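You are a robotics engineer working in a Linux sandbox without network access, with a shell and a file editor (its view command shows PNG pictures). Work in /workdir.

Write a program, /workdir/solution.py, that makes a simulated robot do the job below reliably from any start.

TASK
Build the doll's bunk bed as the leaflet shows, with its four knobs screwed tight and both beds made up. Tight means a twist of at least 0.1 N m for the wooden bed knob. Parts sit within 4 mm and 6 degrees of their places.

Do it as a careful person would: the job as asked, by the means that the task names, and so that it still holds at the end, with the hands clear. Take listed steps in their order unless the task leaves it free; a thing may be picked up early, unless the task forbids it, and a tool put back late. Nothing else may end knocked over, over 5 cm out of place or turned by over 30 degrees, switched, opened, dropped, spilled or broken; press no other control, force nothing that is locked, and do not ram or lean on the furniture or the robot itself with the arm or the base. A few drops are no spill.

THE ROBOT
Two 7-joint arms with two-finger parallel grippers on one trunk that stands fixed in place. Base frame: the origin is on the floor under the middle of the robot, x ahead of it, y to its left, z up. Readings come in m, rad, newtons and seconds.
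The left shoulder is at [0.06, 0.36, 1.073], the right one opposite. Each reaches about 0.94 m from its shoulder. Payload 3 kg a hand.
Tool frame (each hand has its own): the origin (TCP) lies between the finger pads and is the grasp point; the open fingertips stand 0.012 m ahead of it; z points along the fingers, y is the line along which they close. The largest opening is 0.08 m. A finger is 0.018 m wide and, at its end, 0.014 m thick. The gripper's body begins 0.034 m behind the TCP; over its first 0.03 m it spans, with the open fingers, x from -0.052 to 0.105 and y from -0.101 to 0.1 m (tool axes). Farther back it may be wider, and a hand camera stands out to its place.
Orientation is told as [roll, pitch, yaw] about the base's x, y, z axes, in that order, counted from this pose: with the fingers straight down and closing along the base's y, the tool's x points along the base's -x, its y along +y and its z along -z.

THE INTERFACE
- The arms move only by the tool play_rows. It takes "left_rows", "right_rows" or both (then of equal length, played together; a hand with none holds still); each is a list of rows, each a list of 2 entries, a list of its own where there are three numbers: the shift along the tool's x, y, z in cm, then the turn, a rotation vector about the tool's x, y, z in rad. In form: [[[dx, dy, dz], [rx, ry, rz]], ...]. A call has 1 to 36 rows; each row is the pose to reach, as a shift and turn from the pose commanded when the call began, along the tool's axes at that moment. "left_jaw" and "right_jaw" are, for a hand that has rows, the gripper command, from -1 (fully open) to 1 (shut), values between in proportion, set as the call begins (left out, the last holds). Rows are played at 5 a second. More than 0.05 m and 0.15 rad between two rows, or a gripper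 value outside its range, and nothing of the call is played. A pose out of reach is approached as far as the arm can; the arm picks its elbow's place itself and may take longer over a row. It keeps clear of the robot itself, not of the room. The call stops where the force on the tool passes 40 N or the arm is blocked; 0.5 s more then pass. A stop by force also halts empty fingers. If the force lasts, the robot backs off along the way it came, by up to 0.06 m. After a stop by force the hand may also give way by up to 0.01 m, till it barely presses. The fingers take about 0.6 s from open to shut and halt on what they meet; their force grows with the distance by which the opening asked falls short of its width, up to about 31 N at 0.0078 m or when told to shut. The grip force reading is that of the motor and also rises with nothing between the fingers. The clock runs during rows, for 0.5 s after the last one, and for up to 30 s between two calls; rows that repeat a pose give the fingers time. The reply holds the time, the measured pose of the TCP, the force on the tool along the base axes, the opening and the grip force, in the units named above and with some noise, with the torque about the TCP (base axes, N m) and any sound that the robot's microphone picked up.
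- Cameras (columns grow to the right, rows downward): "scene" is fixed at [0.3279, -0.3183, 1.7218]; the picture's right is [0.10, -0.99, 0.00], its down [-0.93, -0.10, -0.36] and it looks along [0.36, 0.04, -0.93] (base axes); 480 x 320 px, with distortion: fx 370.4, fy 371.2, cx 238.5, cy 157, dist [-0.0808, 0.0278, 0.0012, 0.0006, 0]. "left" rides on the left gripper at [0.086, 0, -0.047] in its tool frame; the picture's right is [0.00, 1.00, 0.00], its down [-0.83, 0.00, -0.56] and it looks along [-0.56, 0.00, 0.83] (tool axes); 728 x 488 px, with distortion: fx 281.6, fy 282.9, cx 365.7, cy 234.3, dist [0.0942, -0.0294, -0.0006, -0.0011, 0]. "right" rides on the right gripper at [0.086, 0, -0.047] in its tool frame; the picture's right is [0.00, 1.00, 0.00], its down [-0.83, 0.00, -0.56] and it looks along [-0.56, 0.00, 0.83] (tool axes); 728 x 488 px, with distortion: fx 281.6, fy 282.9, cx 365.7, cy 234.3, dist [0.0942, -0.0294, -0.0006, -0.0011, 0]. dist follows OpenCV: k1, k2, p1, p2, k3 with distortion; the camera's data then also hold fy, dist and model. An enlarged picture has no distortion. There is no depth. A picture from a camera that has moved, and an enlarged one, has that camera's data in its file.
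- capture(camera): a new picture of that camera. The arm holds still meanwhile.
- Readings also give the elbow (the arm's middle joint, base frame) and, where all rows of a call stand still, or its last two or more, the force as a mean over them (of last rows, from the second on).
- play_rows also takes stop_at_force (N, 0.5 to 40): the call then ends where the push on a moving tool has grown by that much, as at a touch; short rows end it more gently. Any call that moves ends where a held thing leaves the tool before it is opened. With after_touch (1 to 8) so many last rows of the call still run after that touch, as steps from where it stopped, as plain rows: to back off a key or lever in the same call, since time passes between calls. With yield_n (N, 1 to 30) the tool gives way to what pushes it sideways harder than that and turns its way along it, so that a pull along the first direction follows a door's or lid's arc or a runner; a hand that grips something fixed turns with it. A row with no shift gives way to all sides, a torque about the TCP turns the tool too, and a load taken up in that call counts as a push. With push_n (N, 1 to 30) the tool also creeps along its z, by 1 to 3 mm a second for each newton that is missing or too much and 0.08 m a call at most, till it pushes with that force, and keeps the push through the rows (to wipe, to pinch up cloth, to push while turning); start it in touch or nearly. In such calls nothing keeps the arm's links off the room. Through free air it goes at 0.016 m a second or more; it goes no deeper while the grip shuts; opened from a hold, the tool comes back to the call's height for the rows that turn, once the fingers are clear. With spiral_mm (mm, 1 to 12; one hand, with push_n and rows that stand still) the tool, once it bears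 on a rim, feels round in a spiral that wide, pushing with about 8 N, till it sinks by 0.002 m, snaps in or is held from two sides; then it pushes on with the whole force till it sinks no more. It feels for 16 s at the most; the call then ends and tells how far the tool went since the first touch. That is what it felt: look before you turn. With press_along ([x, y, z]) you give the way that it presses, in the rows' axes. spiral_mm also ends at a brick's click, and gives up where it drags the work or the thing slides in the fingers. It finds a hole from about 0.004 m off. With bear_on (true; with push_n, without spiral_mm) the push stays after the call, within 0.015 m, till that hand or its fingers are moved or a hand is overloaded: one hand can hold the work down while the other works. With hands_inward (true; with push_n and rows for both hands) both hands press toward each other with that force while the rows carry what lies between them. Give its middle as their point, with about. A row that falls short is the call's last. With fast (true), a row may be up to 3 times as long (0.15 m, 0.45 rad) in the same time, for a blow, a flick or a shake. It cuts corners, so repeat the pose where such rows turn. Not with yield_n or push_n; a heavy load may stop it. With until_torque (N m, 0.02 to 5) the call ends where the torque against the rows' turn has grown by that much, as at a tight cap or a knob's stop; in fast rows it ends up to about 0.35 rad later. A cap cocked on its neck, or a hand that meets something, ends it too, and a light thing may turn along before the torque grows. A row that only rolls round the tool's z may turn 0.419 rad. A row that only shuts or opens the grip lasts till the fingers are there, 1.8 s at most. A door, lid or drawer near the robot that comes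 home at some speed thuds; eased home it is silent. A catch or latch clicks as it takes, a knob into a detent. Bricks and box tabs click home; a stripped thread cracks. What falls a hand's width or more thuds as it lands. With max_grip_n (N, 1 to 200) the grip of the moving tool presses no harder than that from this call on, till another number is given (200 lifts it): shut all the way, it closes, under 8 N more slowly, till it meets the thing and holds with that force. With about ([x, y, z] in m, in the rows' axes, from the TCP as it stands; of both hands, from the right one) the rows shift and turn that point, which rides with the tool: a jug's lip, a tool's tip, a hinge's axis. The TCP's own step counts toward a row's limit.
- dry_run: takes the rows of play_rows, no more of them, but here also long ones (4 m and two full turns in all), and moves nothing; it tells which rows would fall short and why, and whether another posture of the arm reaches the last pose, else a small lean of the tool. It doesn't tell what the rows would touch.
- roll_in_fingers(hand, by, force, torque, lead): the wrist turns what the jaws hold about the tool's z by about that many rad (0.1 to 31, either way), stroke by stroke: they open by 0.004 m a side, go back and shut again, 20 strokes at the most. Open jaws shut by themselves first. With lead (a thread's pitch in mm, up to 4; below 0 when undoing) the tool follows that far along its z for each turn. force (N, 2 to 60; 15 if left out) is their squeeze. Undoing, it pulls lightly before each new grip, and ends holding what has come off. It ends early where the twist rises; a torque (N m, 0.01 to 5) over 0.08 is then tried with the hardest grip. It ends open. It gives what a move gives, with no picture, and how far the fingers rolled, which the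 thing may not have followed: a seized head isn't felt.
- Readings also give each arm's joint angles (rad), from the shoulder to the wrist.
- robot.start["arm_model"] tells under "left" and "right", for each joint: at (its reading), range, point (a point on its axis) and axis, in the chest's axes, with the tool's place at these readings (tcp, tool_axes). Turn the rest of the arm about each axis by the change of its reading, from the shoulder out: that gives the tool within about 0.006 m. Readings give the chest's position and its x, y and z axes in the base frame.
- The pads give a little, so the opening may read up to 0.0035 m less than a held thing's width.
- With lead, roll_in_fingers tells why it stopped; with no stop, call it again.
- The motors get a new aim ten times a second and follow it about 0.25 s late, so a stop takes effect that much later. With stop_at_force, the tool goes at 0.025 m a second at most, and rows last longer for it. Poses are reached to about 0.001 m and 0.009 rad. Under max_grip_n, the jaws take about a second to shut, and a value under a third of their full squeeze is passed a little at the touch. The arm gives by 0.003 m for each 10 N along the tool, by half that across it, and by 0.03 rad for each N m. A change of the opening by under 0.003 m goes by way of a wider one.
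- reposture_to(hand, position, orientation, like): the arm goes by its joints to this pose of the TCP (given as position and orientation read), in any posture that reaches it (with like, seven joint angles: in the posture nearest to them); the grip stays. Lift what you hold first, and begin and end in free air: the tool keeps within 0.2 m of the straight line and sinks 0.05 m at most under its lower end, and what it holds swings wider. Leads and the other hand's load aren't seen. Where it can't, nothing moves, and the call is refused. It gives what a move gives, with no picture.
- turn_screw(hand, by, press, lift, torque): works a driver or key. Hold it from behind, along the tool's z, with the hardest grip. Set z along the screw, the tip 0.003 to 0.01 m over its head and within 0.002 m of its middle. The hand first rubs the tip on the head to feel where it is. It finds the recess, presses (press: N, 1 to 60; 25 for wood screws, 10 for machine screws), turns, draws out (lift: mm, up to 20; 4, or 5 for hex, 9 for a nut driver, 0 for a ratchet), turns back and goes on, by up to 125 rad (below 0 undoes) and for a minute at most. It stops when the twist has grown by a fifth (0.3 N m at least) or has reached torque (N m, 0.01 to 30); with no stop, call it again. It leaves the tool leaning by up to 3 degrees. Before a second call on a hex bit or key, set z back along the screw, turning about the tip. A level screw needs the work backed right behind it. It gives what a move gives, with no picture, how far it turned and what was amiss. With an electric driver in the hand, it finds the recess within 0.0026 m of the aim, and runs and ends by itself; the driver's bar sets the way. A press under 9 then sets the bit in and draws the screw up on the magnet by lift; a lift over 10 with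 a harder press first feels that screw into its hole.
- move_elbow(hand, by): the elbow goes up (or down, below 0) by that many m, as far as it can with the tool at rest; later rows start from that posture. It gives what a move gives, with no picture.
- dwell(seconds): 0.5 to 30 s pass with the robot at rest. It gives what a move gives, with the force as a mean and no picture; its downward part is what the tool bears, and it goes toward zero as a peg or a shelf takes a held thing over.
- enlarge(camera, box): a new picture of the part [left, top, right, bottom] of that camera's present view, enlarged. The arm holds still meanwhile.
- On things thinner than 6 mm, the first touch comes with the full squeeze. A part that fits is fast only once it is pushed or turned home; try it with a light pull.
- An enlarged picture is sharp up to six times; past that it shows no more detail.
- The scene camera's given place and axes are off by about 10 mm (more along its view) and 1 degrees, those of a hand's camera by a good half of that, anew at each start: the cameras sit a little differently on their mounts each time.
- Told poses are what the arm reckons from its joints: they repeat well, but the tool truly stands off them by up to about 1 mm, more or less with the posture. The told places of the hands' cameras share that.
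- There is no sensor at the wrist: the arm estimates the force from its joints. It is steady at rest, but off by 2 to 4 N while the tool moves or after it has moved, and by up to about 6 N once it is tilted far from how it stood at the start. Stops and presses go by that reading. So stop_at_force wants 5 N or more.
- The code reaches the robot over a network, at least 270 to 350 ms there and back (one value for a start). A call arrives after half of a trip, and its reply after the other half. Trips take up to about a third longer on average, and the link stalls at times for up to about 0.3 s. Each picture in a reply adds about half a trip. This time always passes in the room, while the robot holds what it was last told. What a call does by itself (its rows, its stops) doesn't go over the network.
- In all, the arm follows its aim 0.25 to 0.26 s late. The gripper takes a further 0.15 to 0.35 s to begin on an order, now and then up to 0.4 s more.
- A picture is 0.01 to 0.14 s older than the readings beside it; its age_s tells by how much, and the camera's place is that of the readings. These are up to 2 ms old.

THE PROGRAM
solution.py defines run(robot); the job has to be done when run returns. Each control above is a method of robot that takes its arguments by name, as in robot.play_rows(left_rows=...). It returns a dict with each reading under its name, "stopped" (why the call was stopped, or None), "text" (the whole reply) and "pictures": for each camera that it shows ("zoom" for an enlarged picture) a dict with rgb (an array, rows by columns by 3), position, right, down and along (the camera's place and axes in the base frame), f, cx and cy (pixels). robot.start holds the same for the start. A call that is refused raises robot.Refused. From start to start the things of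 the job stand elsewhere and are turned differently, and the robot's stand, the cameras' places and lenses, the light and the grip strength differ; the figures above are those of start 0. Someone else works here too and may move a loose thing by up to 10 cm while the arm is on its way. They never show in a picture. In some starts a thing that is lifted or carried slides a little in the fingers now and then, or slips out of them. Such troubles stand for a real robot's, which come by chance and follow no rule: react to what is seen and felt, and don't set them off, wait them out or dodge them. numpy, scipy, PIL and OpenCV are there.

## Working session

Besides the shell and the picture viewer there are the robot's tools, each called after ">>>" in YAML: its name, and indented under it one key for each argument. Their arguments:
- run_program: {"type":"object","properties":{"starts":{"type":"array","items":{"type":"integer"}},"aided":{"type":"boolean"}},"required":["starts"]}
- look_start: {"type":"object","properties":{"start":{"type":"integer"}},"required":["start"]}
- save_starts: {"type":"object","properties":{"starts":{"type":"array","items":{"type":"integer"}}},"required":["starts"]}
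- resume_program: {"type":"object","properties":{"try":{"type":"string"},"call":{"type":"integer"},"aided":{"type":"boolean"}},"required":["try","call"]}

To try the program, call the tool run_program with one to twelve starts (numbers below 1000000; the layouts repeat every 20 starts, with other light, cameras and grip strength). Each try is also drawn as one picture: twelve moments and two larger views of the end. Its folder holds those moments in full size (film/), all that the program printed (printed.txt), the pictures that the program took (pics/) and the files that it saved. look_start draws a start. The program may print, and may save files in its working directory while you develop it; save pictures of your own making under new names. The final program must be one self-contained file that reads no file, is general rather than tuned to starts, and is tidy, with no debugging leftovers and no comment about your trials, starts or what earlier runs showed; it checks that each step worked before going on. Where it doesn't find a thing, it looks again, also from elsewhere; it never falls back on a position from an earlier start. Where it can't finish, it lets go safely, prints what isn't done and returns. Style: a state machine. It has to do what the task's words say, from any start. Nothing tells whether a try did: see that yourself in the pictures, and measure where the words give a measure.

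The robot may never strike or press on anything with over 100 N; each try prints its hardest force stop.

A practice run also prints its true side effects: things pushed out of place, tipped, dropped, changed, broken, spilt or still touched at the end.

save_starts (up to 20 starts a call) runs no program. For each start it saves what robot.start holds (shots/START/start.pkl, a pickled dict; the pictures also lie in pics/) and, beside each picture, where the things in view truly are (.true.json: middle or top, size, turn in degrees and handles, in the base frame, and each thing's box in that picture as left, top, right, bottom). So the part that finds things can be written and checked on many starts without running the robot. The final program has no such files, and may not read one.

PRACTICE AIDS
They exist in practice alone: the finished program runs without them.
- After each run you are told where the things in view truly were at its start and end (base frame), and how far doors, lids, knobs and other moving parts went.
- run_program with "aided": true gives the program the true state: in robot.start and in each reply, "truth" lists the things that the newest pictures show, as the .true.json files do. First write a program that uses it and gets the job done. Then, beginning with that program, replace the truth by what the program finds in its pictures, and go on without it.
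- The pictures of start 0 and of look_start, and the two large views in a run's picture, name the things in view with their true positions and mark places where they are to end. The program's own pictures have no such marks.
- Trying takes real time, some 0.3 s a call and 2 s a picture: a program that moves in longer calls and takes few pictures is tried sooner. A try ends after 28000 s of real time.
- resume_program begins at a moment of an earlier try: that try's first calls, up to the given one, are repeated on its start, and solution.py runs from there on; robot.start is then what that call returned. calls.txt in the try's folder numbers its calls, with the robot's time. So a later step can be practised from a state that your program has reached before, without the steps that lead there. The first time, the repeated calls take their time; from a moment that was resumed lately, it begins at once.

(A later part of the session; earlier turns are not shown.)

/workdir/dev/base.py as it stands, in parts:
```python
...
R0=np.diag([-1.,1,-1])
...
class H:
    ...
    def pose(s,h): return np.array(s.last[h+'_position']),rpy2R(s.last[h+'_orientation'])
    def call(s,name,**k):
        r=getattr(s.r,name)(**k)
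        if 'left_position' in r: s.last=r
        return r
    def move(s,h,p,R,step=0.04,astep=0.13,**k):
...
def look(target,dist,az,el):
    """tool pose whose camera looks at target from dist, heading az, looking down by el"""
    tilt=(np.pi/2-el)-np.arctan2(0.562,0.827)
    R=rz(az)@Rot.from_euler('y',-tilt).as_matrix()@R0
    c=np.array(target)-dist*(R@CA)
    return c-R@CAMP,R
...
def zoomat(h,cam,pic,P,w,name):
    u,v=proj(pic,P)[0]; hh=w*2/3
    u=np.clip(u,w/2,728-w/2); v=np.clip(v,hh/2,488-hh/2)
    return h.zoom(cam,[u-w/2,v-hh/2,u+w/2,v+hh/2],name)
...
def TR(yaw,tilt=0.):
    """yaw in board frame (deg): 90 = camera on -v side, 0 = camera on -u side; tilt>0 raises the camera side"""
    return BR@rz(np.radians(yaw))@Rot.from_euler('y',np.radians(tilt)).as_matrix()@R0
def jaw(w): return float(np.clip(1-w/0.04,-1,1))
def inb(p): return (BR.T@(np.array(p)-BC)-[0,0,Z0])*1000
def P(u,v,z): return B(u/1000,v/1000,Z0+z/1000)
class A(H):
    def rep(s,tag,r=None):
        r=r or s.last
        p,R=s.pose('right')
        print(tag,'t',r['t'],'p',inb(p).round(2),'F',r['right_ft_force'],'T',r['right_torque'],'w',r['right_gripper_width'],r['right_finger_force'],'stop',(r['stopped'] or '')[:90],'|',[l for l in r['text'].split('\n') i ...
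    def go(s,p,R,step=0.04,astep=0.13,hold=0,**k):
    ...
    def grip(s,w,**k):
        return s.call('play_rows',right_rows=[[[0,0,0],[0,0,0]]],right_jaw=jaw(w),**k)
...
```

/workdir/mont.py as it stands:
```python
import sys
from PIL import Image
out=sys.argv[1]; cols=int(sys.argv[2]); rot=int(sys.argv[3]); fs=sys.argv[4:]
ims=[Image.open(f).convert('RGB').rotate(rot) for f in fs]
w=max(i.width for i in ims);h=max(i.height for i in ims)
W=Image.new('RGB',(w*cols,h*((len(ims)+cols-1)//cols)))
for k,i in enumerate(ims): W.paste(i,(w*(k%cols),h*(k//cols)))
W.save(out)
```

>>> resume_program:
  try: "008_start0"
  call: 179
  aided: true

```text
start 0: the program ran to its end; ended at 468 s after 105 calls; force stops 0; side effects: none; picture: runs/010_start0/film.png
truly, at the start (base frame, m): upper bunk frame middle [0.898, -0.339, 0.737], turned -45.0 degrees; bed post middle [0.488, 0.099, 0.788], turned -45.0 degrees; bed post middle [0.53, 0.057, 0.788], turned -45.0 degrees; bed post middle [0.573, 0.014, 0.788], turned -45.0 degrees; bed post middle [0.615, -0.028, 0.788], turned -45.0 degrees; doll mattress middle [0.795, -0.392, 0.74], turned -45.0 degrees; blue doll pillow middle [0.885, -0.482, 0.737], turned -45.0 degrees; doll mattress middle [0.728, -0.46, 0.74], turned -45.0 degrees; purple doll pillow middle [0.818, -0.549, 0.737], turned -45.0 degrees; guard rail middle [0.467, -0.156, 0.749], turned -45.0 degrees; bunk ladder middle [0.368, -0.064, 0.798], turned -45.0 degrees; wooden bed knob middle [0.438, 0.049, 0.739], turned -45.0 degrees; wooden bed knob middle [0.481, 0.007, 0.739], turned -45.0 degrees; wooden bed knob middle [0.523, -0.035, 0.739], turned -45.0 degrees; wooden bed knob middle [0.566, -0.078, 0.739], turned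 -45.0 degrees; green project board middle [0.647, -0.223, 0.738], turned -45.0 degrees
truly, at the end (base frame, m): upper bunk frame middle [0.669, -0.206, 0.852], turned -45.0 degrees; bed post middle [0.578, -0.169, 0.811], turned -45.0 degrees; bed post middle [0.705, -0.294, 0.811], turned -49.0 degrees; bed post middle [0.759, -0.24, 0.811], turned -45.0 degrees; bed post middle [0.632, -0.115, 0.811], turned -45.0 degrees; doll mattress middle [0.668, -0.204, 0.761], turned -44.0 degrees; blue doll pillow middle [0.629, -0.165, 0.78], turned -45.0 degrees; doll mattress middle [0.668, -0.206, 0.86], turned -44.0 degrees; purple doll pillow middle [0.818, -0.549, 0.737], turned -45.0 degrees; guard rail middle [0.627, -0.214, 0.869], turned -45.0 degrees; bunk ladder middle [0.679, -0.27, 0.798], turned -45.0 degrees; wooden bed knob middle [0.439, 0.049, 0.739], turned -45.0 degrees; wooden bed knob middle [0.481, 0.007, 0.739], turned -45.0 degrees; wooden bed knob middle [0.705, -0.294, 0.87], turned 136.0 degrees; wooden bed knob middle [0.566, -0.078, 0.739], turned -45.0 degrees; lower bunk frame middle [0.668, -0.205, 0.749], turned -45.0 degrees
49.0, 0), 'wooden bed knob': ([92.0, -11.0, 141.0], 130.0, 0)}
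turn -0.03 got -0.032 q7 -0.503 t 374.2 [ 91.4  -9.5 147.3] F [2.2, 1.0, -1.1] Tz -0.1 0.021  []
   TRUTH back {'upper bunk frame': ([3.0, 27.0, 123.0], -45.0, 0), 'bed post': ([92.0, -11.0, 82.0], -49.0, 0), 'wooden bed knob': ([92.0, -11.0, 141.0], 132.0, 0)}
turn -0.03 got -0.028 q7 -0.531 t 375.8 [ 91.4  -9.5 147.3] F [1.9, 1.0, -0.6] Tz -0.04 0.021  []
   TRUTH back {'upper bunk frame': ([3.0, 27.0, 123.0], -45.0, 0), 'bed post': ([92.0, -11.0, 82.0], -49.0, 0), 'wooden bed knob': ([92.0, -11.0, 141.0], 134.0, 0)}
turn -0.03 got -0.022 q7 -0.553 t 377.4 [ 91.4  -9.5 147.3] F [2.3, 0.4, -0.4] Tz -0.01 0.021  []
   TRUTH back {'upper bunk frame': ([3.0, 27.0, 123.0], -45.0, 0), 'bed post': ([92.0, -11.0, 82.0], -49.0, 0), 'wooden bed knob': ([92.0, -11.0, 141.0], 135.0, 0)}
   TRUTH open {'upper bunk frame': ([3.0, 27.0, 123.0], -45.0, 0), 'bed post': ([92.0, -11.0, 82.0], -49.0, 0), 'wooden bed knob': ([92.0, -11.0, 141.0], 136.0, 0)}
move left err [-0.0002 -0.001  -0.006 ] [0.0022 0.0022 0.0004] q [1.271, 0.227, -0.545, 2.058, 0.243, 0.555, -0.213]
move left err [-0.0001 -0.0004  0.0024] [ 0.002  0.004 -0.004] q [0.527, -1.049, -0.642, 2.665, -0.552, 1.449, 0.243]
matt t 404.6 p [  2.19  26.8  143.9 ] F [-0.6, 1.1, -0.3] T [-0.1, -0.07, 0.24] w 0.0556 9.6 stop  | []
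ladder t 416.8 p [-324.77  -94.82  140.1 ] F [0.3, 0.3, 0.5] T [-0.01, 0.13, 0.22] w 0.0053 30.6 stop  | []
ladder in t 428.3 p [ 39.24 -22.13 148.7 ] F [-0.7, 0.6, 0.6] T [-0.16, -0.02, 0.06] w 0.0053 31.2 stop stopped in row 3 (right hand): the force on the tool changed by as much as was asked; the  | []
spiral t 431.9 p [ 40.52 -20.58 139.9 ] F [-2.2, 0.2, 1.4] T [0.02, -0.14, 0.09] w 0.0053 31.4 stop stopped in row 3 (right hand): it sank and bears again, or is held from two sides; the com | ['the right tool went since the first touch: [0.0019, 0.0, -0.0084]']
rail t 445.6 p [-174.94  -80.47   39.1 ] F [-1.3, -0.2, 0.3] T [0.08, -0.08, 0.03] w 0.0063 30.7 stop  | []
rail in t 454.0 p [-22.91  -7.5  168.3 ] F [-1.7, 1.3, -0.3] T [-0.08, -0.13, 0.14] w 0.0063 31.2 stop stopped in row 3 (right hand): the force on the tool changed by as much as was asked; the  | []
spiral t 460.1 p [-20.44  -7.42 158.9 ] F [-0.1, 0.7, 2.1] T [-0.01, 0.04, 0.08] w 0.0063 30.9 stop stopped in row 3 (right hand): it sank and bears again, or is held from two sides; the com | ['the right tool went since the first touch: [0.0014, -0.0021, -0.0089]']
```

```bash
cd /workdir; cat runs/010_start0/printed.txt | cut -c1-230 | grep -v "^move"
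```

```text
on t 276.0 p [ 91.    -9.12 153.  ] F [-1.6, -0.2, 0.2] T [-0.02, -0.25, 0.22] w 0.0214 17.7 stop stopped in row 4 (right hand): the force on the tool changed by as much as was asked; the  | []
turn 4.953 got 4.418 q7 2.065 t 280.1 [ 91.4 -10.2 151.9] F [-1.1, -0.1, 0.2] Tz 0.01 0.0214  []
turn -5.2 got -4.76 q7 -2.695 t 284.6 [ 91.4  -9.7 152.1] F [-0.9, 1.4, -0.6] Tz -0.07 0.0304  []
turn 5.2 got 4.748 q7 2.053 t 289.2 [ 91.6  -9.7 150.6] F [-1.2, 1.6, -1.3] Tz 0.08 0.0206  []
turn -5.2 got -4.755 q7 -2.702 t 293.8 [ 91.7 -10.  150.9] F [-1.1, 0.5, 0.0] Tz 0.16 0.0296  []
turn 5.2 got 4.761 q7 2.059 t 298.8 [ 91.3  -9.4 150.4] F [-1.0, 0.0, 0.7] Tz 0.14 0.0212  []
turn -5.2 got -4.768 q7 -2.709 t 303.1 [ 90.8  -9.9 150.2] F [-1.4, 0.1, -0.2] Tz 0.05 0.0302  []
turn 5.2 got 4.765 q7 2.056 t 307.8 [ 91.4  -9.5 148.9] F [-0.2, -0.3, -0.8] Tz 0.06 0.0212  []
turn -5.2 got -4.754 q7 -2.698 t 312.1 [ 90.7  -9.5 149.3] F [0.6, -0.3, -0.7] Tz -0.06 0.0302  []
turn 5.2 got 4.756 q7 2.058 t 316.7 [ 91.  -10.  148.3] F [-0.8, 0.4, 0.0] Tz 0.04 0.0208  []
turn -5.2 got -4.767 q7 -2.709 t 321.2 [ 90.6  -9.1 148.1] F [-0.6, -0.1, -1.2] Tz -0.02 0.0298  []
turn 5.2 got 4.765 q7 2.056 t 326.0 [ 91.5  -9.6 147.7] F [-0.6, 1.8, -0.4] Tz 0.08 0.0214  []
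turn -5.2 got -4.766 q7 -2.71 t 330.5 [ 91.2  -9.8 148.5] F [-0.8, 1.5, -0.5] Tz -0.01 0.0304  []
stopped stopped in row 6 (left hand): the force on the tool changed by as much as was asked; the commanded pose now lies on the row's line, as far along as the tool got
   TRUTH before {'upper bunk frame': ([3.0, 27.0, 123.0], -45.0, 0), 'bed post': ([92.0, -11.0, 82.0], -49.0, 0), 'wooden bed knob': ([92.0, -11.0, 142.0], -170.0, 0)}
turn 5.2 got 4.765 q7 2.061 t 348.1 [ 91.4 -10.5 147. ] F [-1.3, 1.5, -0.9] Tz 0.11 0.0199  []
   TRUTH stroke {'upper bunk frame': ([3.0, 27.0, 123.0], -45.0, 0), 'bed post': ([92.0, -11.0, 82.0], -50.0, 0), 'wooden bed knob': ([92.0, -11.0, 142.0], -107.0, 0)}
turn -5.2 got -4.759 q7 -2.698 t 353.1 [ 90.8  -9.1 148.4] F [-1.0, 1.5, 0.2] Tz 0.04 0.03  []
turn 5.2 got 2.113 q7 -0.585 t 357.1 [ 91.2  -9.9 147.7] F [-0.7, -0.9, -1.1] Tz 0.14 0.021 stopped in row 14 (right hand): the torque grew by the amoun []
   TRUTH stroke {'upper bunk frame': ([3.0, 27.0, 123.0], -45.0, 0), 'bed post': ([92.0, -10.0, 82.0], -49.0, 0), 'wooden bed knob': ([92.0, -10.0, 141.0], 130.0, 0)}
turn 0.05 got 0.047 q7 -0.538 t 358.7 [ 91.1 -10.1 147.7] F [0.1, 0.2, -1.3] Tz 0.12 0.021  []
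   TRUTH more {'upper bunk frame': ([3.0, 27.0, 123.0], -45.0, 0), 'bed post': ([92.0, -11.0, 82.0], -49.0, 0), 'wooden bed knob': ([92.0, -11.0, 141.0], 127.0, 0)}
turn 0.05 got 0.049 q7 -0.489 t 360.4 [ 91.1 -10.  147.8] F [0.3, -0.2, -0.7] Tz 0.19 0.021  []
   TRUTH more {'upper bunk frame': ([3.0, 27.0, 123.0], -45.0, 0), 'bed post': ([92.0, -11.0, 82.0], -49.0, 0), 'wooden bed knob': ([92.0, -11.0, 141.0], 125.0, 0)}
turn 0.05 got 0.042 q7 -0.447 t 361.9 [ 91.3  -9.8 147.6] F [-0.8, 0.4, -0.5] Tz 0.09 0.021  []
   TRUTH more {'upper bunk frame': ([3.0, 27.0, 123.0], -45.0, 0), 'bed post': ([92.0, -11.0, 82.0], -49.0, 0), 'wooden bed knob': ([92.0, -11.0, 141.0], 125.0, 0)}
turn 0.05 got 0.051 q7 -0.396 t 363.6 [ 91.1 -10.1 147.7] F [0.5, 0.7, -0.7] Tz 0.16 0.021  []
   TRUTH more {'upper bunk frame': ([3.0, 27.0, 123.0], -45.0, 0), 'bed post': ([92.0, -11.0, 82.0], -49.0, 0), 'wooden bed knob': ([92.0, -11.0, 141.0], 125.0, 0)}
open t 365.9 p [ 91.   -10.11 148.  ] F [0.8, 0.6, -0.5] T [-0.03, 0.1, 0.02] w 0.0298 0.0 stop  | []
   TRUTH open {'upper bunk frame': ([3.0, 27.0, 123.0], -45.0, 0), 'bed post': ([92.0, -11.0, 82.0], -49.0, 0), 'wooden bed knob': ([92.0, -11.0, 141.0], 125.0, 0)}
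shut t 367.8 p [ 91.5   -9.48 147.2 ] F [0.8, 0.8, 0.2] T [-0.06, 0.17, -0.03] w 0.021 31.5 stop  | []
   TRUTH shut {'upper bunk frame': ([3.0, 27.0, 123.0], -45.0, 0), 'bed post': ([92.0, -11.0, 82.0], -49.0, 0), 'wooden bed knob': ([92.0, -11.0, 141.0], 125.0, 0)}
turn -0.03 got -0.021 q7 -0.417 t 369.4 [ 91.5  -9.5 147.2] F [1.5, 0.7, 0.2] Tz -0.01 0.021  []
   TRUTH back {'upper bunk frame': ([3.0, 27.0, 123.0], -45.0, 0), 'bed post': ([92.0, -11.0, 82.0], -49.0, 0), 'wooden bed knob': ([92.0, -11.0, 141.0], 127.0, 0)}
turn -0.03 got -0.032 q7 -0.449 t 371.1 [ 91.5  -9.5 147.3] F [1.9, 0.5, -0.3] Tz -0.01 0.021  []
   TRUTH back {'upper bunk frame': ([3.0, 27.0, 123.0], -45.0, 0), 'bed post': ([92.0, -11.0, 82.0], -49.0, 0), 'wooden bed knob': ([92.0, -11.0, 141.0], 129.0, 0)}
turn -0.03 got -0.022 q7 -0.471 t 372.7 [ 91.5  -9.5 147.3] F [1.8, 0.3, -0.6] Tz 0.04 0.021  []
   TRUTH back {'upper bunk frame': ([3.0, 27.0, 123.0], -45.0, 0), 'bed post': ([92.0, -11.0, 82.0], -49.0, 0), 'wooden bed knob': ([92.0, -11.0, 141.0], 130.0, 0)}
turn -0.03 got -0.032 q7 -0.503 t 374.2 [ 91.4  -9.5 147.3] F [2.2, 1.0, -1.1] Tz -0.1 0.021  []
   TRUTH back {'upper bunk frame': ([3.0, 27.0, 123.0], -45.0, 0), 'bed post': ([92.0, -11.0, 82.0], -49.0, 0), 'wooden bed knob': ([92.0, -11.0, 141.0], 132.0, 0)}
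turn -0.03 got -0.028 q7 -0.531 t 375.8 [ 91.4  -9.5 147.3] F [1.9, 1.0, -0.6] Tz -0.04 0.021  []
   TRUTH back {'upper bunk frame': ([3.0, 27.0, 123.0], -45.0, 0), 'bed post': ([92.0, -11.0, 82.0], -49.0, 0), 'wooden bed knob': ([92.0, -11.0, 141.0], 134.0, 0)}
turn -0.03 got -0.022 q7 -0.553 t 377.4 [ 91.4  -9.5 147.3] F [2.3, 0.4, -0.4] Tz -0.01 0.021  []
   TRUTH back {'upper bunk frame': ([3.0, 27.0, 123.0], -45.0, 0), 'bed post': ([92.0, -11.0, 82.0], -49.0, 0), 'wooden bed knob': ([92.0, -11.0, 141.0], 135.0, 0)}
   TRUTH open {'upper bunk frame': ([3.0, 27.0, 123.0], -45.0, 0), 'bed post': ([92.0, -11.0, 82.0], -49.0, 0), 'wooden bed knob': ([92.0, -11.0, 141.0], 136.0, 0)}
matt t 404.6 p [  2.19  26.8  143.9 ] F [-0.6, 1.1, -0.3] T [-0.1, -0.07, 0.24] w 0.0556 9.6 stop  | []
ladder t 416.8 p [-324.77  -94.82  140.1 ] F [0.3, 0.3, 0.5] T [-0.01, 0.13, 0.22] w 0.0053 30.6 stop  | []
ladder in t 428.3 p [ 39.24 -22.13 148.7 ] F [-0.7, 0.6, 0.6] T [-0.16, -0.02, 0.06] w 0.0053 31.2 stop stopped in row 3 (right hand): the force on the tool changed by as much as was asked; the  | []
spiral t 431.9 p [ 40.52 -20.58 139.9 ] F [-2.2, 0.2, 1.4] T [0.02, -0.14, 0.09] w 0.0053 31.4 stop stopped in row 3 (right hand): it sank and bears again, or is held from two sides; the com | ['the right tool went since the first
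rail t 445.6 p [-174.94  -80.47   39.1 ] F [-1.3, -0.2, 0.3] T [0.08, -0.08, 0.03] w 0.0063 30.7 stop  | []
rail in t 454.0 p [-22.91  -7.5  168.3 ] F [-1.7, 1.3, -0.3] T [-0.08, -0.13, 0.14] w 0.0063 31.2 stop stopped in row 3 (right hand): the force on the tool changed by as much as was asked; the  | []
spiral t 460.1 p [-20.44  -7.42 158.9 ] F [-0.1, 0.7, 2.1] T [-0.01, 0.04, 0.08] w 0.0063 30.9 stop stopped in row 3 (right hand): it sank and bears again, or is held from two sides; the com | ['the right tool went since the first
```

```bash
cd /workdir; R=runs/010_start0; python3 mont.py pics/m1.png 2 180 $R/l2.png $R/g1.png $R/endz.png $R/m2.png; grep -n "play_rows" $R/calls.txt | sed -n '/33[0-9]\.[0-9] s/p;/34[0-9]\.[0-9] s/p;/35[0-9]\.[0-9] s/p' | tr '\n' ';'
```

```text
194:194 330.5 s play_rows;197:197 334.8 s play_rows;198:198 336.7 s play_rows;199:199 338.8 s play_rows;200:200 340.9 s play_rows;202:202 348.1 s play_rows;204:204 353.1 s play_rows;205:205 357.1 s play_rows;207:207 358.7 s play_rows;
```

View /workdir/pics/m1.png

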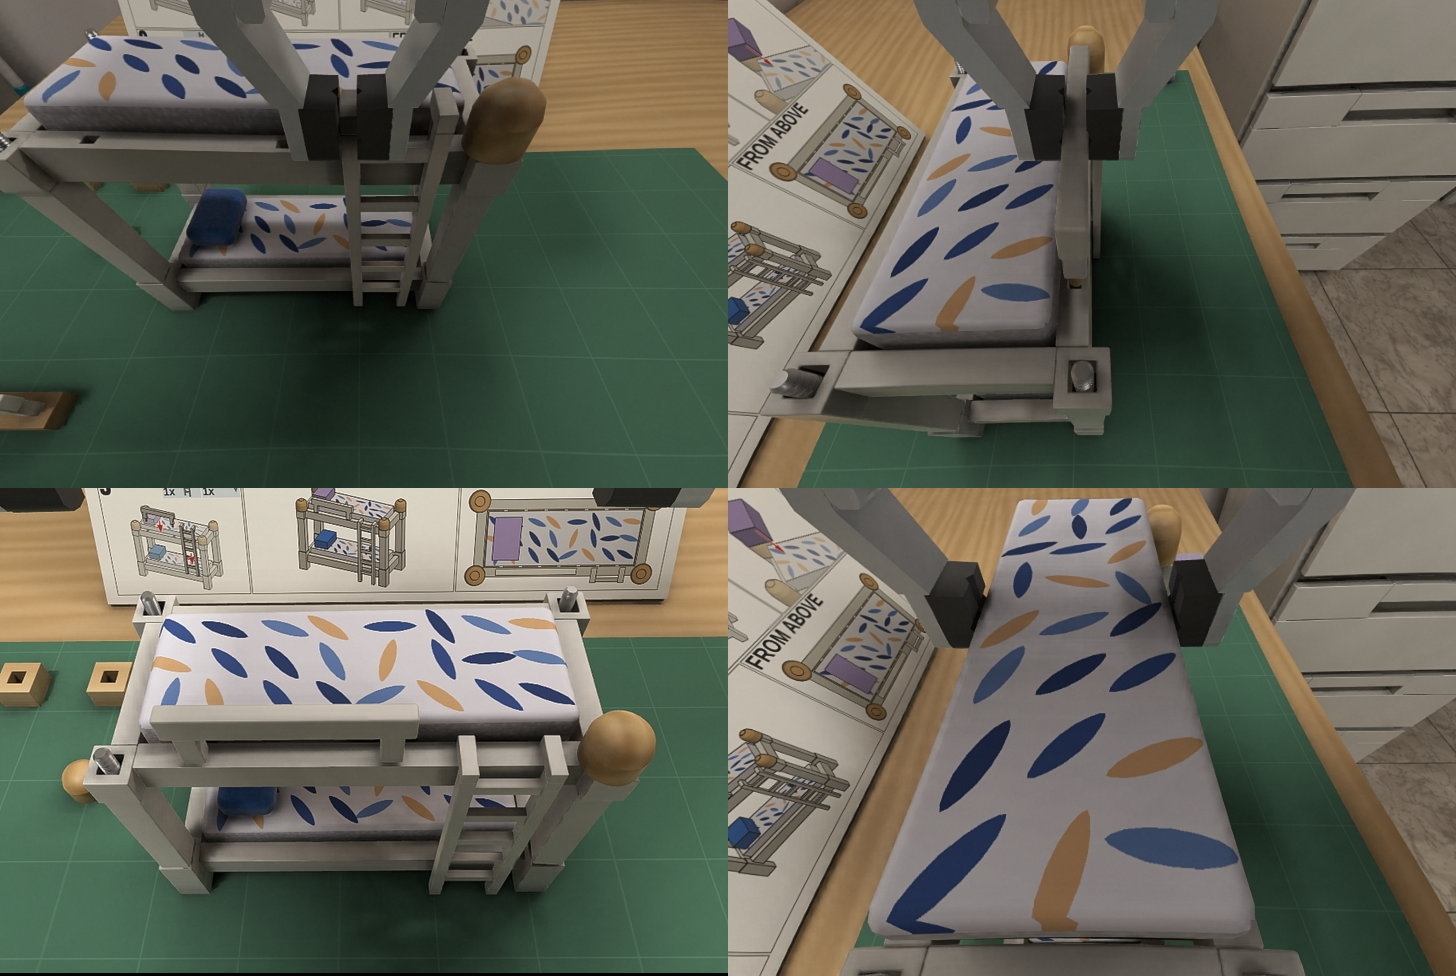

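```bash
cd /workdir; cat > dev/e9.py <<'E'
def Q(u,v,z):
    a=np.radians(0.3); return P(1.9+u*np.cos(a)-v*np.sin(a),27.2+u*np.sin(a)+v*np.cos(a),z)
def run(robot):
    h=A(robot)
    def truth(tag):
        out={}
        r=h.call('capture',camera='left')
        t=r['truth']; t=t['things'] if isinstance(t,dict) else t
        for x in t:
            c=inb(x['centre'])
            if c[0]>70 and c[0]<110 and c[1]<10 and c[2]>50 or 'upper' in x['name']: out[x['name'][-5:]]=(round(c[2]),x['yaw'])+tuple((k,v) for k,v in x.items() if k not in('name','centre','size','yaw','tilt','foot_top_z','box'))
        print('   TRUTH',tag,out)
    def turn(a,dz=0,jw=None,wait=0,step=0.415,**k):
        n=int(np.ceil(abs(a)/step))
        rows=[[[0,0,0],[0,0,0]]]*wait+[[[0,0,dz*100*(i+1)/n],[0,0,a*(i+1)/n]] for i in range(n)]
        if jw is not None: k['right_jaw']=jaw(jw)
        R1=h.pose('right')[1]
        r=h.call('play_rows',right_rows=rows,**k)
        p,R=h.pose('right')
        print('turn',a,k.get('until_torque'),'got',round(np.degrees(Rot.from_matrix(R1.T@R).as_rotvec()[2]),1),'q7',r['right_joint angles'][6],'t',r['t'],inb(p).round(1),'F',r['right_ft_force'],'Tz',r['right_torque'][2],r['right_gripper_width'],(r['stopped'] or '')[:18], [l for l in r['text'].split('\n') if not l.startswith(('left_','right_','chest','t:','right joints','stopped in'))])
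        return r
    h.go(Q(89,-38,190),TR(90)); R=TR(200); h.go(Q(89,-38,139+15+5),R); 
    h.go(Q(89,-38,131+15-1),R,step=0.004,stop_at_force=6); h.rep('on')
    RL=TR(0,-20)
    h.move('left',Q(-186,0,300),RL,left_jaw=1); h.move('left',Q(-91,0,155),RL)
    r=h.move('left',Q(-91,0,135),RL,step=0.004,stop_at_force=6)
    r=h.call('play_rows',left_rows=[[[0,0,0],[0,0,0]]]*6,push_n=10,bear_on=True,press_along=list(RL.T@[0,0,-1]))
    truth('before')
    a=5.2
    for i in range(9):
        r=turn(a,jw=0,wait=3,max_grip_n=200,push_n=8,until_torque=0.1,step=0.415 if i<6 else 0.25); truth('stroke')
        if r['stopped'] and i>=6: break
        turn(-a if not r['stopped'] else -2.6-h.last['right_joint angles'][6],jw=0.03,wait=3)
    for T in (0.1,0.15,0.2,0.25,0.3,0.4,0.55):
        turn(-1.5-h.last['right_joint angles'][6],jw=0.03,wait=3); truth('open')
        h.grip(0)
        turn(1.0,wait=1,until_torque=T,step=0.05); 
        r=h.call('dwell',seconds=1); print('   dwell',r['right_torque'])
        truth(T)
E
cat dev/base.py dev/e9.py > solution.py
```

```text
(no output)
```

>>> resume_program:
  try: "008_start0"
  call: 179
  aided: true

```text
start 0: the program ran to its end; ended at 412 s after 70 calls; force stops 0; side effects: db upper is still touched; db knob3 is still touched; picture: runs/011_start0/film.png
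truly, at the start (base frame, m): upper bunk frame middle [0.898, -0.339, 0.737], turned -45.0 degrees; bed post middle [0.488, 0.099, 0.788], turned -45.0 degrees; bed post middle [0.53, 0.057, 0.788], turned -45.0 degrees; bed post middle [0.573, 0.014, 0.788], turned -45.0 degrees; bed post middle [0.615, -0.028, 0.788], turned -45.0 degrees; doll mattress middle [0.795, -0.392, 0.74], turned -45.0 degrees; blue doll pillow middle [0.885, -0.482, 0.737], turned -45.0 degrees; doll mattress middle [0.728, -0.46, 0.74], turned -45.0 degrees; purple doll pillow middle [0.818, -0.549, 0.737], turned -45.0 degrees; guard rail middle [0.467, -0.156, 0.749], turned -45.0 degrees; bunk ladder middle [0.368, -0.064, 0.798], turned -45.0 degrees; wooden bed knob middle [0.438, 0.049, 0.739], turned -45.0 degrees; wooden bed knob middle [0.481, 0.007, 0.739], turned -45.0 degrees; wooden bed knob middle [0.523, -0.035, 0.739], turned -45.0 degrees; wooden bed knob middle [0.566, -0.078, 0.739], turned -45.0 degrees; green project board middle [0.647, -0.223, 0.738], turned -45.0 degrees
truly, at the end (base frame, m): upper bunk frame middle [0.671, -0.206, 0.852], turned -43.0 degrees; bed post middle [0.58, -0.172, 0.811], turned -43.0 degrees; bed post middle [0.71, -0.294, 0.811], turned -47.0 degrees; bed post middle [0.762, -0.237, 0.811], turned -42.0 degrees; bed post middle [0.632, -0.116, 0.811], turned -43.0 degrees; doll mattress middle [0.67, -0.204, 0.761], turned -43.0 degrees; blue doll pillow middle [0.63, -0.166, 0.78], turned -43.0 degrees; doll mattress middle [0.729, -0.46, 0.74], turned -45.0 degrees; purple doll pillow middle [0.819, -0.55, 0.737], turned -45.0 degrees; guard rail middle [0.467, -0.156, 0.749], turned -45.0 degrees; bunk ladder middle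 [0.368, -0.064, 0.798], turned -45.0 degrees; wooden bed knob middle [0.709, -0.295, 0.874], turned 176.0 degrees; wooden bed knob middle [0.566, -0.078, 0.739], turned -45.0 degrees; lower bunk frame middle [0.671, -0.204, 0.749], turned -43.0 degrees; green project board middle [0.647, -0.223, 0.738], turned -45.0 degrees; doll bunk leaflet middle [0.87, -0.028, 0.853], turned -45.0 degrees
08, -0.05, 0.14]
   TRUTH 0.1 {'frame': (123, -43.0), ' post': (82, -44.0), ' knob': (146, 106.0)}
turn -0.02299999999999991 None got -1.0 q7 -1.492 t 341.4 [ 94.5  -6.9 143.5] F [-2.3, 1.5, 0.2] Tz 0.09 0.03  []
   TRUTH open {'frame': (123, -43.0), ' post': (82, -44.0), ' knob': (146, 106.0)}
turn 1.0 0.15 got 57.2 q7 -0.581 t 350.1 [ 94.1  -7.1 143.8] F [-3.2, 1.5, 0.3] Tz 0.08 0.021  []
   dwell [0.19, 0.17, 0.07]
   TRUTH 0.15 {'frame': (123, -43.0), ' post': (82, -49.0), ' knob': (146, 50.0)}
turn -0.921 None got -53.3 q7 -1.421 t 354.9 [ 94.8  -7.4 144.3] F [-1.6, 0.7, -0.9] Tz 0.15 0.03  []
   TRUTH open {'frame': (123, -43.0), ' post': (82, -47.0), ' knob': (146, 51.0)}
turn 1.0 0.2 got 57.4 q7 -0.508 t 362.0 [ 94.5  -7.4 144.2] F [-1.0, 2.3, 0.1] Tz -0.01 0.0212  []
   dwell [0.27, 0.21, 0.06]
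   TRUTH 0.2 {'frame': (123, -43.0), ' post': (82, -48.0), ' knob': (146, -6.0)}
turn -0.996 None got -57.4 q7 -1.422 t 366.8 [ 94.8  -6.6 143.5] F [-0.1, 2.1, 0.0] Tz 0.07 0.0302  []
   TRUTH open {'frame': (123, -43.0), ' post': (82, -47.0), ' knob': (146, -5.0)}
turn 1.0 0.25 got 57.4 q7 -0.503 t 375.2 [ 93.7  -7.3 143.8] F [-1.8, 3.1, -1.0] Tz 0.02 0.0212  []
   dwell [0.1, 0.21, 0.06]
   TRUTH 0.25 {'frame': (123, -43.0), ' post': (82, -48.0), ' knob': (146, -63.0)}
turn -0.994 None got -57.6 q7 -1.41 t 380.0 [ 94.6  -7.2 144.2] F [-1.9, 0.5, -0.1] Tz 0.08 0.0302  []
   TRUTH open {'frame': (123, -43.0), ' post': (82, -47.0), ' knob': (146, -62.0)}
turn 1.0 0.3 got 18.0 q7 -1.117 t 385.5 [ 94.5  -8.1 143.6] F [-2.2, 1.0, -0.3] Tz 0.11 0.0206 stopped in row 9 ( []
   dwell [-0.27, -0.09, 0.11]
   TRUTH 0.3 {'frame': (123, -43.0), ' post': (82, -48.0), ' knob': (146, -80.0)}
turn -0.381 None got -22.1 q7 -1.471 t 389.9 [ 94.8  -7.9 143.4] F [-1.2, 1.3, -0.5] Tz 0.02 0.0296  []
   TRUTH open {'frame': (123, -43.0), ' post': (82, -47.0), ' knob': (146, -80.0)}
turn 1.0 0.4 got 57.3 q7 -0.55 t 397.1 [ 93.8  -7.2 143.6] F [-1.5, 3.0, -0.8] Tz 0.07 0.021  []
   dwell [-0.02, 0.06, -0.04]
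   TRUTH 0.4 {'frame': (123, -43.0), ' post': (82, -48.0), ' knob': (146, -133.0)}
turn -0.947 None got -54.6 q7 -1.417 t 401.9 [ 94.4  -7.4 143.4] F [-2.1, 0.5, -0.1] Tz 0.01 0.03  []
   TRUTH open {'frame': (123, -43.0), ' post': (82, -47.0), ' knob': (145, -131.0)}
turn 1.0 0.55 got 57.2 q7 -0.492 t 409.0 [ 94.   -7.1 143.6] F [-1.9, 2.3, -0.4] Tz 0.06 0.0212  []
   dwell [0.09, 0.14, 0.06]
   TRUTH 0.55 {'frame': (123, -43.0), ' post': (82, -47.0), ' knob': (145, 176.0)}
```

```bash
cd /workdir; cat runs/011_start0/printed.txt | cut -c1-210 | grep -v "^move" | grep -v "^turn -"
```

```text
on t 276.0 p [ 91.    -9.12 153.  ] F [-1.6, -0.2, 0.2] T [-0.02, -0.25, 0.22] w 0.0214 17.7 stop stopped in row 4 (right hand): the force on the tool changed by as much as was asked; the  | []
stopped stopped in row 6 (left hand): the force on the tool changed by as much as was asked; the commanded pose now lies on the row's line, as far along as the tool got
   TRUTH before {'frame': (123, -45.0), ' post': (82, -45.0), ' knob': (147, 155.0)}
turn 5.2 0.1 got 7.3 q7 -2.217 t 287.3 [ 91.8  -9.2 152.8] F [0.2, 0.3, 0.0] Tz 0.11 0.0212 stopped in row 4 ( []
   TRUTH stroke {'frame': (123, -45.0), ' post': (82, -42.0), ' knob': (147, 147.0)}
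turn 5.2 0.1 got 43.5 q7 -1.878 t 294.2 [ 93.   -9.3 152.4] F [-1.7, 0.7, -0.5] Tz 0.07 0.0202 stopped in row 6 ( []
   TRUTH stroke {'frame': (123, -45.0), ' post': (82, -40.0), ' knob': (147, 104.0)}
turn 5.2 0.1 got -61.9 q7 2.093 t 304.8 [ 92.8  -8.6 149.9] F [-2.1, 1.8, 7.0] Tz 0.09 0.0202  []
   TRUTH stroke {'frame': (123, -45.0), ' post': (82, -46.0), ' knob': (146, 163.0)}
turn 5.2 0.1 got 31.4 q7 -2.157 t 313.6 [ 93.1  -9.1 145.3] F [-1.9, 0.6, -0.2] Tz -0.08 0.0212 stopped in row 5 ( []
   TRUTH stroke {'frame': (123, -44.0), ' post': (82, -43.0), ' knob': (146, 131.0)}
turn 5.2 0.1 got 0.2 q7 -2.56 t 318.4 [ 93.6  -8.1 144.8] F [-0.9, -0.1, -0.1] Tz 0.1 0.0208 stopped in row 2 ( []
   TRUTH stroke {'frame': (123, -44.0), ' post': (82, -43.0), ' knob': (146, 131.0)}
turn 5.2 0.1 got 4.6 q7 -2.517 t 324.2 [ 93.9  -7.2 143.9] F [-0.8, 0.3, 1.8] Tz 0.04 0.021 stopped in row 5 ( []
   TRUTH stroke {'frame': (123, -44.0), ' post': (82, -42.0), ' knob': (146, 126.0)}
turn 5.2 0.1 got 13.3 q7 -2.365 t 330.3 [ 94.3  -6.9 143.9] F [-0.4, 0.0, 0.8] Tz 0.05 0.0212 stopped in row 6 ( []
   TRUTH stroke {'frame': (123, -44.0), ' post': (82, -42.0), ' knob': (146, 113.0)}
turn 0.8650000000000002 None got 50.0 q7 -1.573 t 333.2 [ 95.5  -6.7 144. ] F [-0.3, 0.0, 0.4] Tz 0.11 0.0302  []
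   TRUTH open {'frame': (123, -44.0), ' post': (82, -42.0), ' knob': (146, 112.0)}
turn 1.0 0.1 got 6.1 q7 -1.477 t 337.0 [ 94.3  -7.6 143.8] F [-2.3, 1.0, 0.2] Tz 0.14 0.021 stopped in row 5 ( []
   dwell [-0.08, -0.05, 0.14]
   TRUTH 0.1 {'frame': (123, -43.0), ' post': (82, -44.0), ' knob': (146, 106.0)}
   TRUTH open {'frame': (123, -43.0), ' post': (82, -44.0), ' knob': (146, 106.0)}
turn 1.0 0.15 got 57.2 q7 -0.581 t 350.1 [ 94.1  -7.1 143.8] F [-3.2, 1.5, 0.3] Tz 0.08 0.021  []
   dwell [0.19, 0.17, 0.07]
   TRUTH 0.15 {'frame': (123, -43.0), ' post': (82, -49.0), ' knob': (146, 50.0)}
   TRUTH open {'frame': (123, -43.0), ' post': (82, -47.0), ' knob': (146, 51.0)}
turn 1.0 0.2 got 57.4 q7 -0.508 t 362.0 [ 94.5  -7.4 144.2] F [-1.0, 2.3, 0.1] Tz -0.01 0.0212  []
   dwell [0.27, 0.21, 0.06]
   TRUTH 0.2 {'frame': (123, -43.0), ' post': (82, -48.0), ' knob': (146, -6.0)}
   TRUTH open {'frame': (123, -43.0), ' post': (82, -47.0), ' knob': (146, -5.0)}
turn 1.0 0.25 got 57.4 q7 -0.503 t 375.2 [ 93.7  -7.3 143.8] F [-1.8, 3.1, -1.0] Tz 0.02 0.0212  []
   dwell [0.1, 0.21, 0.06]
   TRUTH 0.25 {'frame': (123, -43.0), ' post': (82, -48.0), ' knob': (146, -63.0)}
   TRUTH open {'frame': (123, -43.0), ' post': (82, -47.0), ' knob': (146, -62.0)}
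turn 1.0 0.3 got 18.0 q7 -1.117 t 385.5 [ 94.5  -8.1 143.6] F [-2.2, 1.0, -0.3] Tz 0.11 0.0206 stopped in row 9 ( []
   dwell [-0.27, -0.09, 0.11]
   TRUTH 0.3 {'frame': (123, -43.0), ' post': (82, -48.0), ' knob': (146, -80.0)}
   TRUTH open {'frame': (123, -43.0), ' post': (82, -47.0), ' knob': (146, -80.0)}
turn 1.0 0.4 got 57.3 q7 -0.55 t 397.1 [ 93.8  -7.2 143.6] F [-1.5, 3.0, -0.8] Tz 0.07 0.021  []
   dwell [-0.02, 0.06, -0.04]
   TRUTH 0.4 {'frame': (123, -43.0), ' post': (82, -48.0), ' knob': (146, -133.0)}
   TRUTH open {'frame': (123, -43.0), ' post': (82, -47.0), ' knob': (145, -131.0)}
turn 1.0 0.55 got 57.2 q7 -0.492 t 409.0 [ 94.   -7.1 143.6] F [-1.9, 2.3, -0.4] Tz 0.06 0.0212  []
   dwell [0.09, 0.14, 0.06]
   TRUTH 0.55 {'frame': (123, -43.0), ' post': (82, -47.0), ' knob': (145, 176.0)}
```

```bash
cd /workdir; cat > dev/e10.py <<'E'
def Q(u,v,z):
    a=np.radians(0.3); return P(1.9+u*np.cos(a)-v*np.sin(a),27.2+u*np.sin(a)+v*np.cos(a),z)
def run(robot):
    if robot.start['t']<1: return survey(robot)
    h=A(robot)
    def truth():
        out={}
        r=h.call('capture',camera='left')
        t=r['truth']; t=t['things'] if isinstance(t,dict) else t
        for x in t:
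            c=inb(x['centre'])
            if c[0]>70 and c[0]<110 and c[1]<10 and c[2]>50 or 'upper' in x['name']: out[x['name'][-5:]]=x['yaw']
        return out
    def extra(r): return [l[:100] for l in r['text'].split('\n') if not l.startswith(('left_','right_','chest','t:','right joints'))]
    def turn(a,dz=0,jw=None,wait=0,step=0.415,n_read=0,**k):
        n=max(1,int(np.ceil(abs(a)/step)))
        rows=[[[0,0,0],[0,0,0]]]*wait+[[[0,0,dz*100*(i+1)/n],[0,0,a*(i+1)/n]] for i in range(n)]
        if jw is not None: k['right_jaw']=jaw(jw)
        R1=h.pose('right')[1]
        r=h.call('play_rows',right_rows=rows,**k)
        p,R=h.pose('right')
        T=[r['right_torque'][2]]+[h.call('dwell',seconds=0.5)['right_torque'][2] for i in range(n_read)]
        print('turn',a,k.get('until_torque'),'got',round(np.degrees(Rot.from_matrix(R1.T@R).as_rotvec()[2]),1),'Fz',r['right_ft_force'][2],'Tz',T,round(np.mean(T),3),r['right_gripper_width'],truth(),extra(r))
        return r
    turn(0.3,jw=0,wait=4,n_read=0)
    turn(-0.08,step=0.04)
    turn(0,dz=0.003)
    turn(1.75,step=0.25,n_read=4)
    for i in range(8): turn(0.06,n_read=3)
    turn(0,dz=-0.003,jw=0.03,wait=3,n_read=3)
    for T in (0.2,0.3,0.45):
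        h.grip(0)
        turn(0.7,wait=1,until_torque=T,step=0.1,n_read=2)
        turn(-0.3,jw=0.03,wait=3)
    r=h.call('roll_in_fingers',hand='right',by=1.5,force=30,torque=0.3); print(extra(r),truth())
    h.grip(0)
    for i in range(4): turn(-0.04,n_read=3)

def survey(robot):
    h=A(robot); d=np.radians
    def cap(hand,name):
        pic=h.cap(hand,name); return pic
    def view(hand,name,T,dist,az,el,w=None):
        p,R=look(T,dist,d(az-45),d(el)); h.move(hand,p,R)
        pic=cap(hand,name)
        if w: zoomat(h,hand,pic,T,w,name+'z')
    view('left','l0',P(0,30,30),0.33,0,55,260)
    view('left','l1',P(0,30,30),0.26,-35,70,300)
    h.move('left',[0.35,0.45,1.1],R0)
    view('right','o0',P(-170,0,0),0.36,90,80)
    view('right','o1',P(170,0,0),0.36,90,80)
    view('right','c0',P(0,30,30),0.22,150,60,330)
    view('right','c1',P(0,30,30),0.2,90,75,380)
    view('right','c2',P(0,30,30),0.22,10,56,330)
    for name,u,v,z,yaw,tilt in [('ma',225,-15,70,0,0),('mb',225,-110,70,0,0),('pp',351,-110,60,90,0),('pb',351,-15,70,180,24),('uf',240,60,70,180,12),('gr',-175,-80,190,90,0),('la',-325,-95,175,90,0),('po',-280,115,150,90,0),('po2',-160,115,150,90,0)]:
        h.go(P(u,v,z),TR(yaw,tilt)); cap('right',name)
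E
cat dev/base.py dev/e10.py > solution.py
```

```text
(no output)
```

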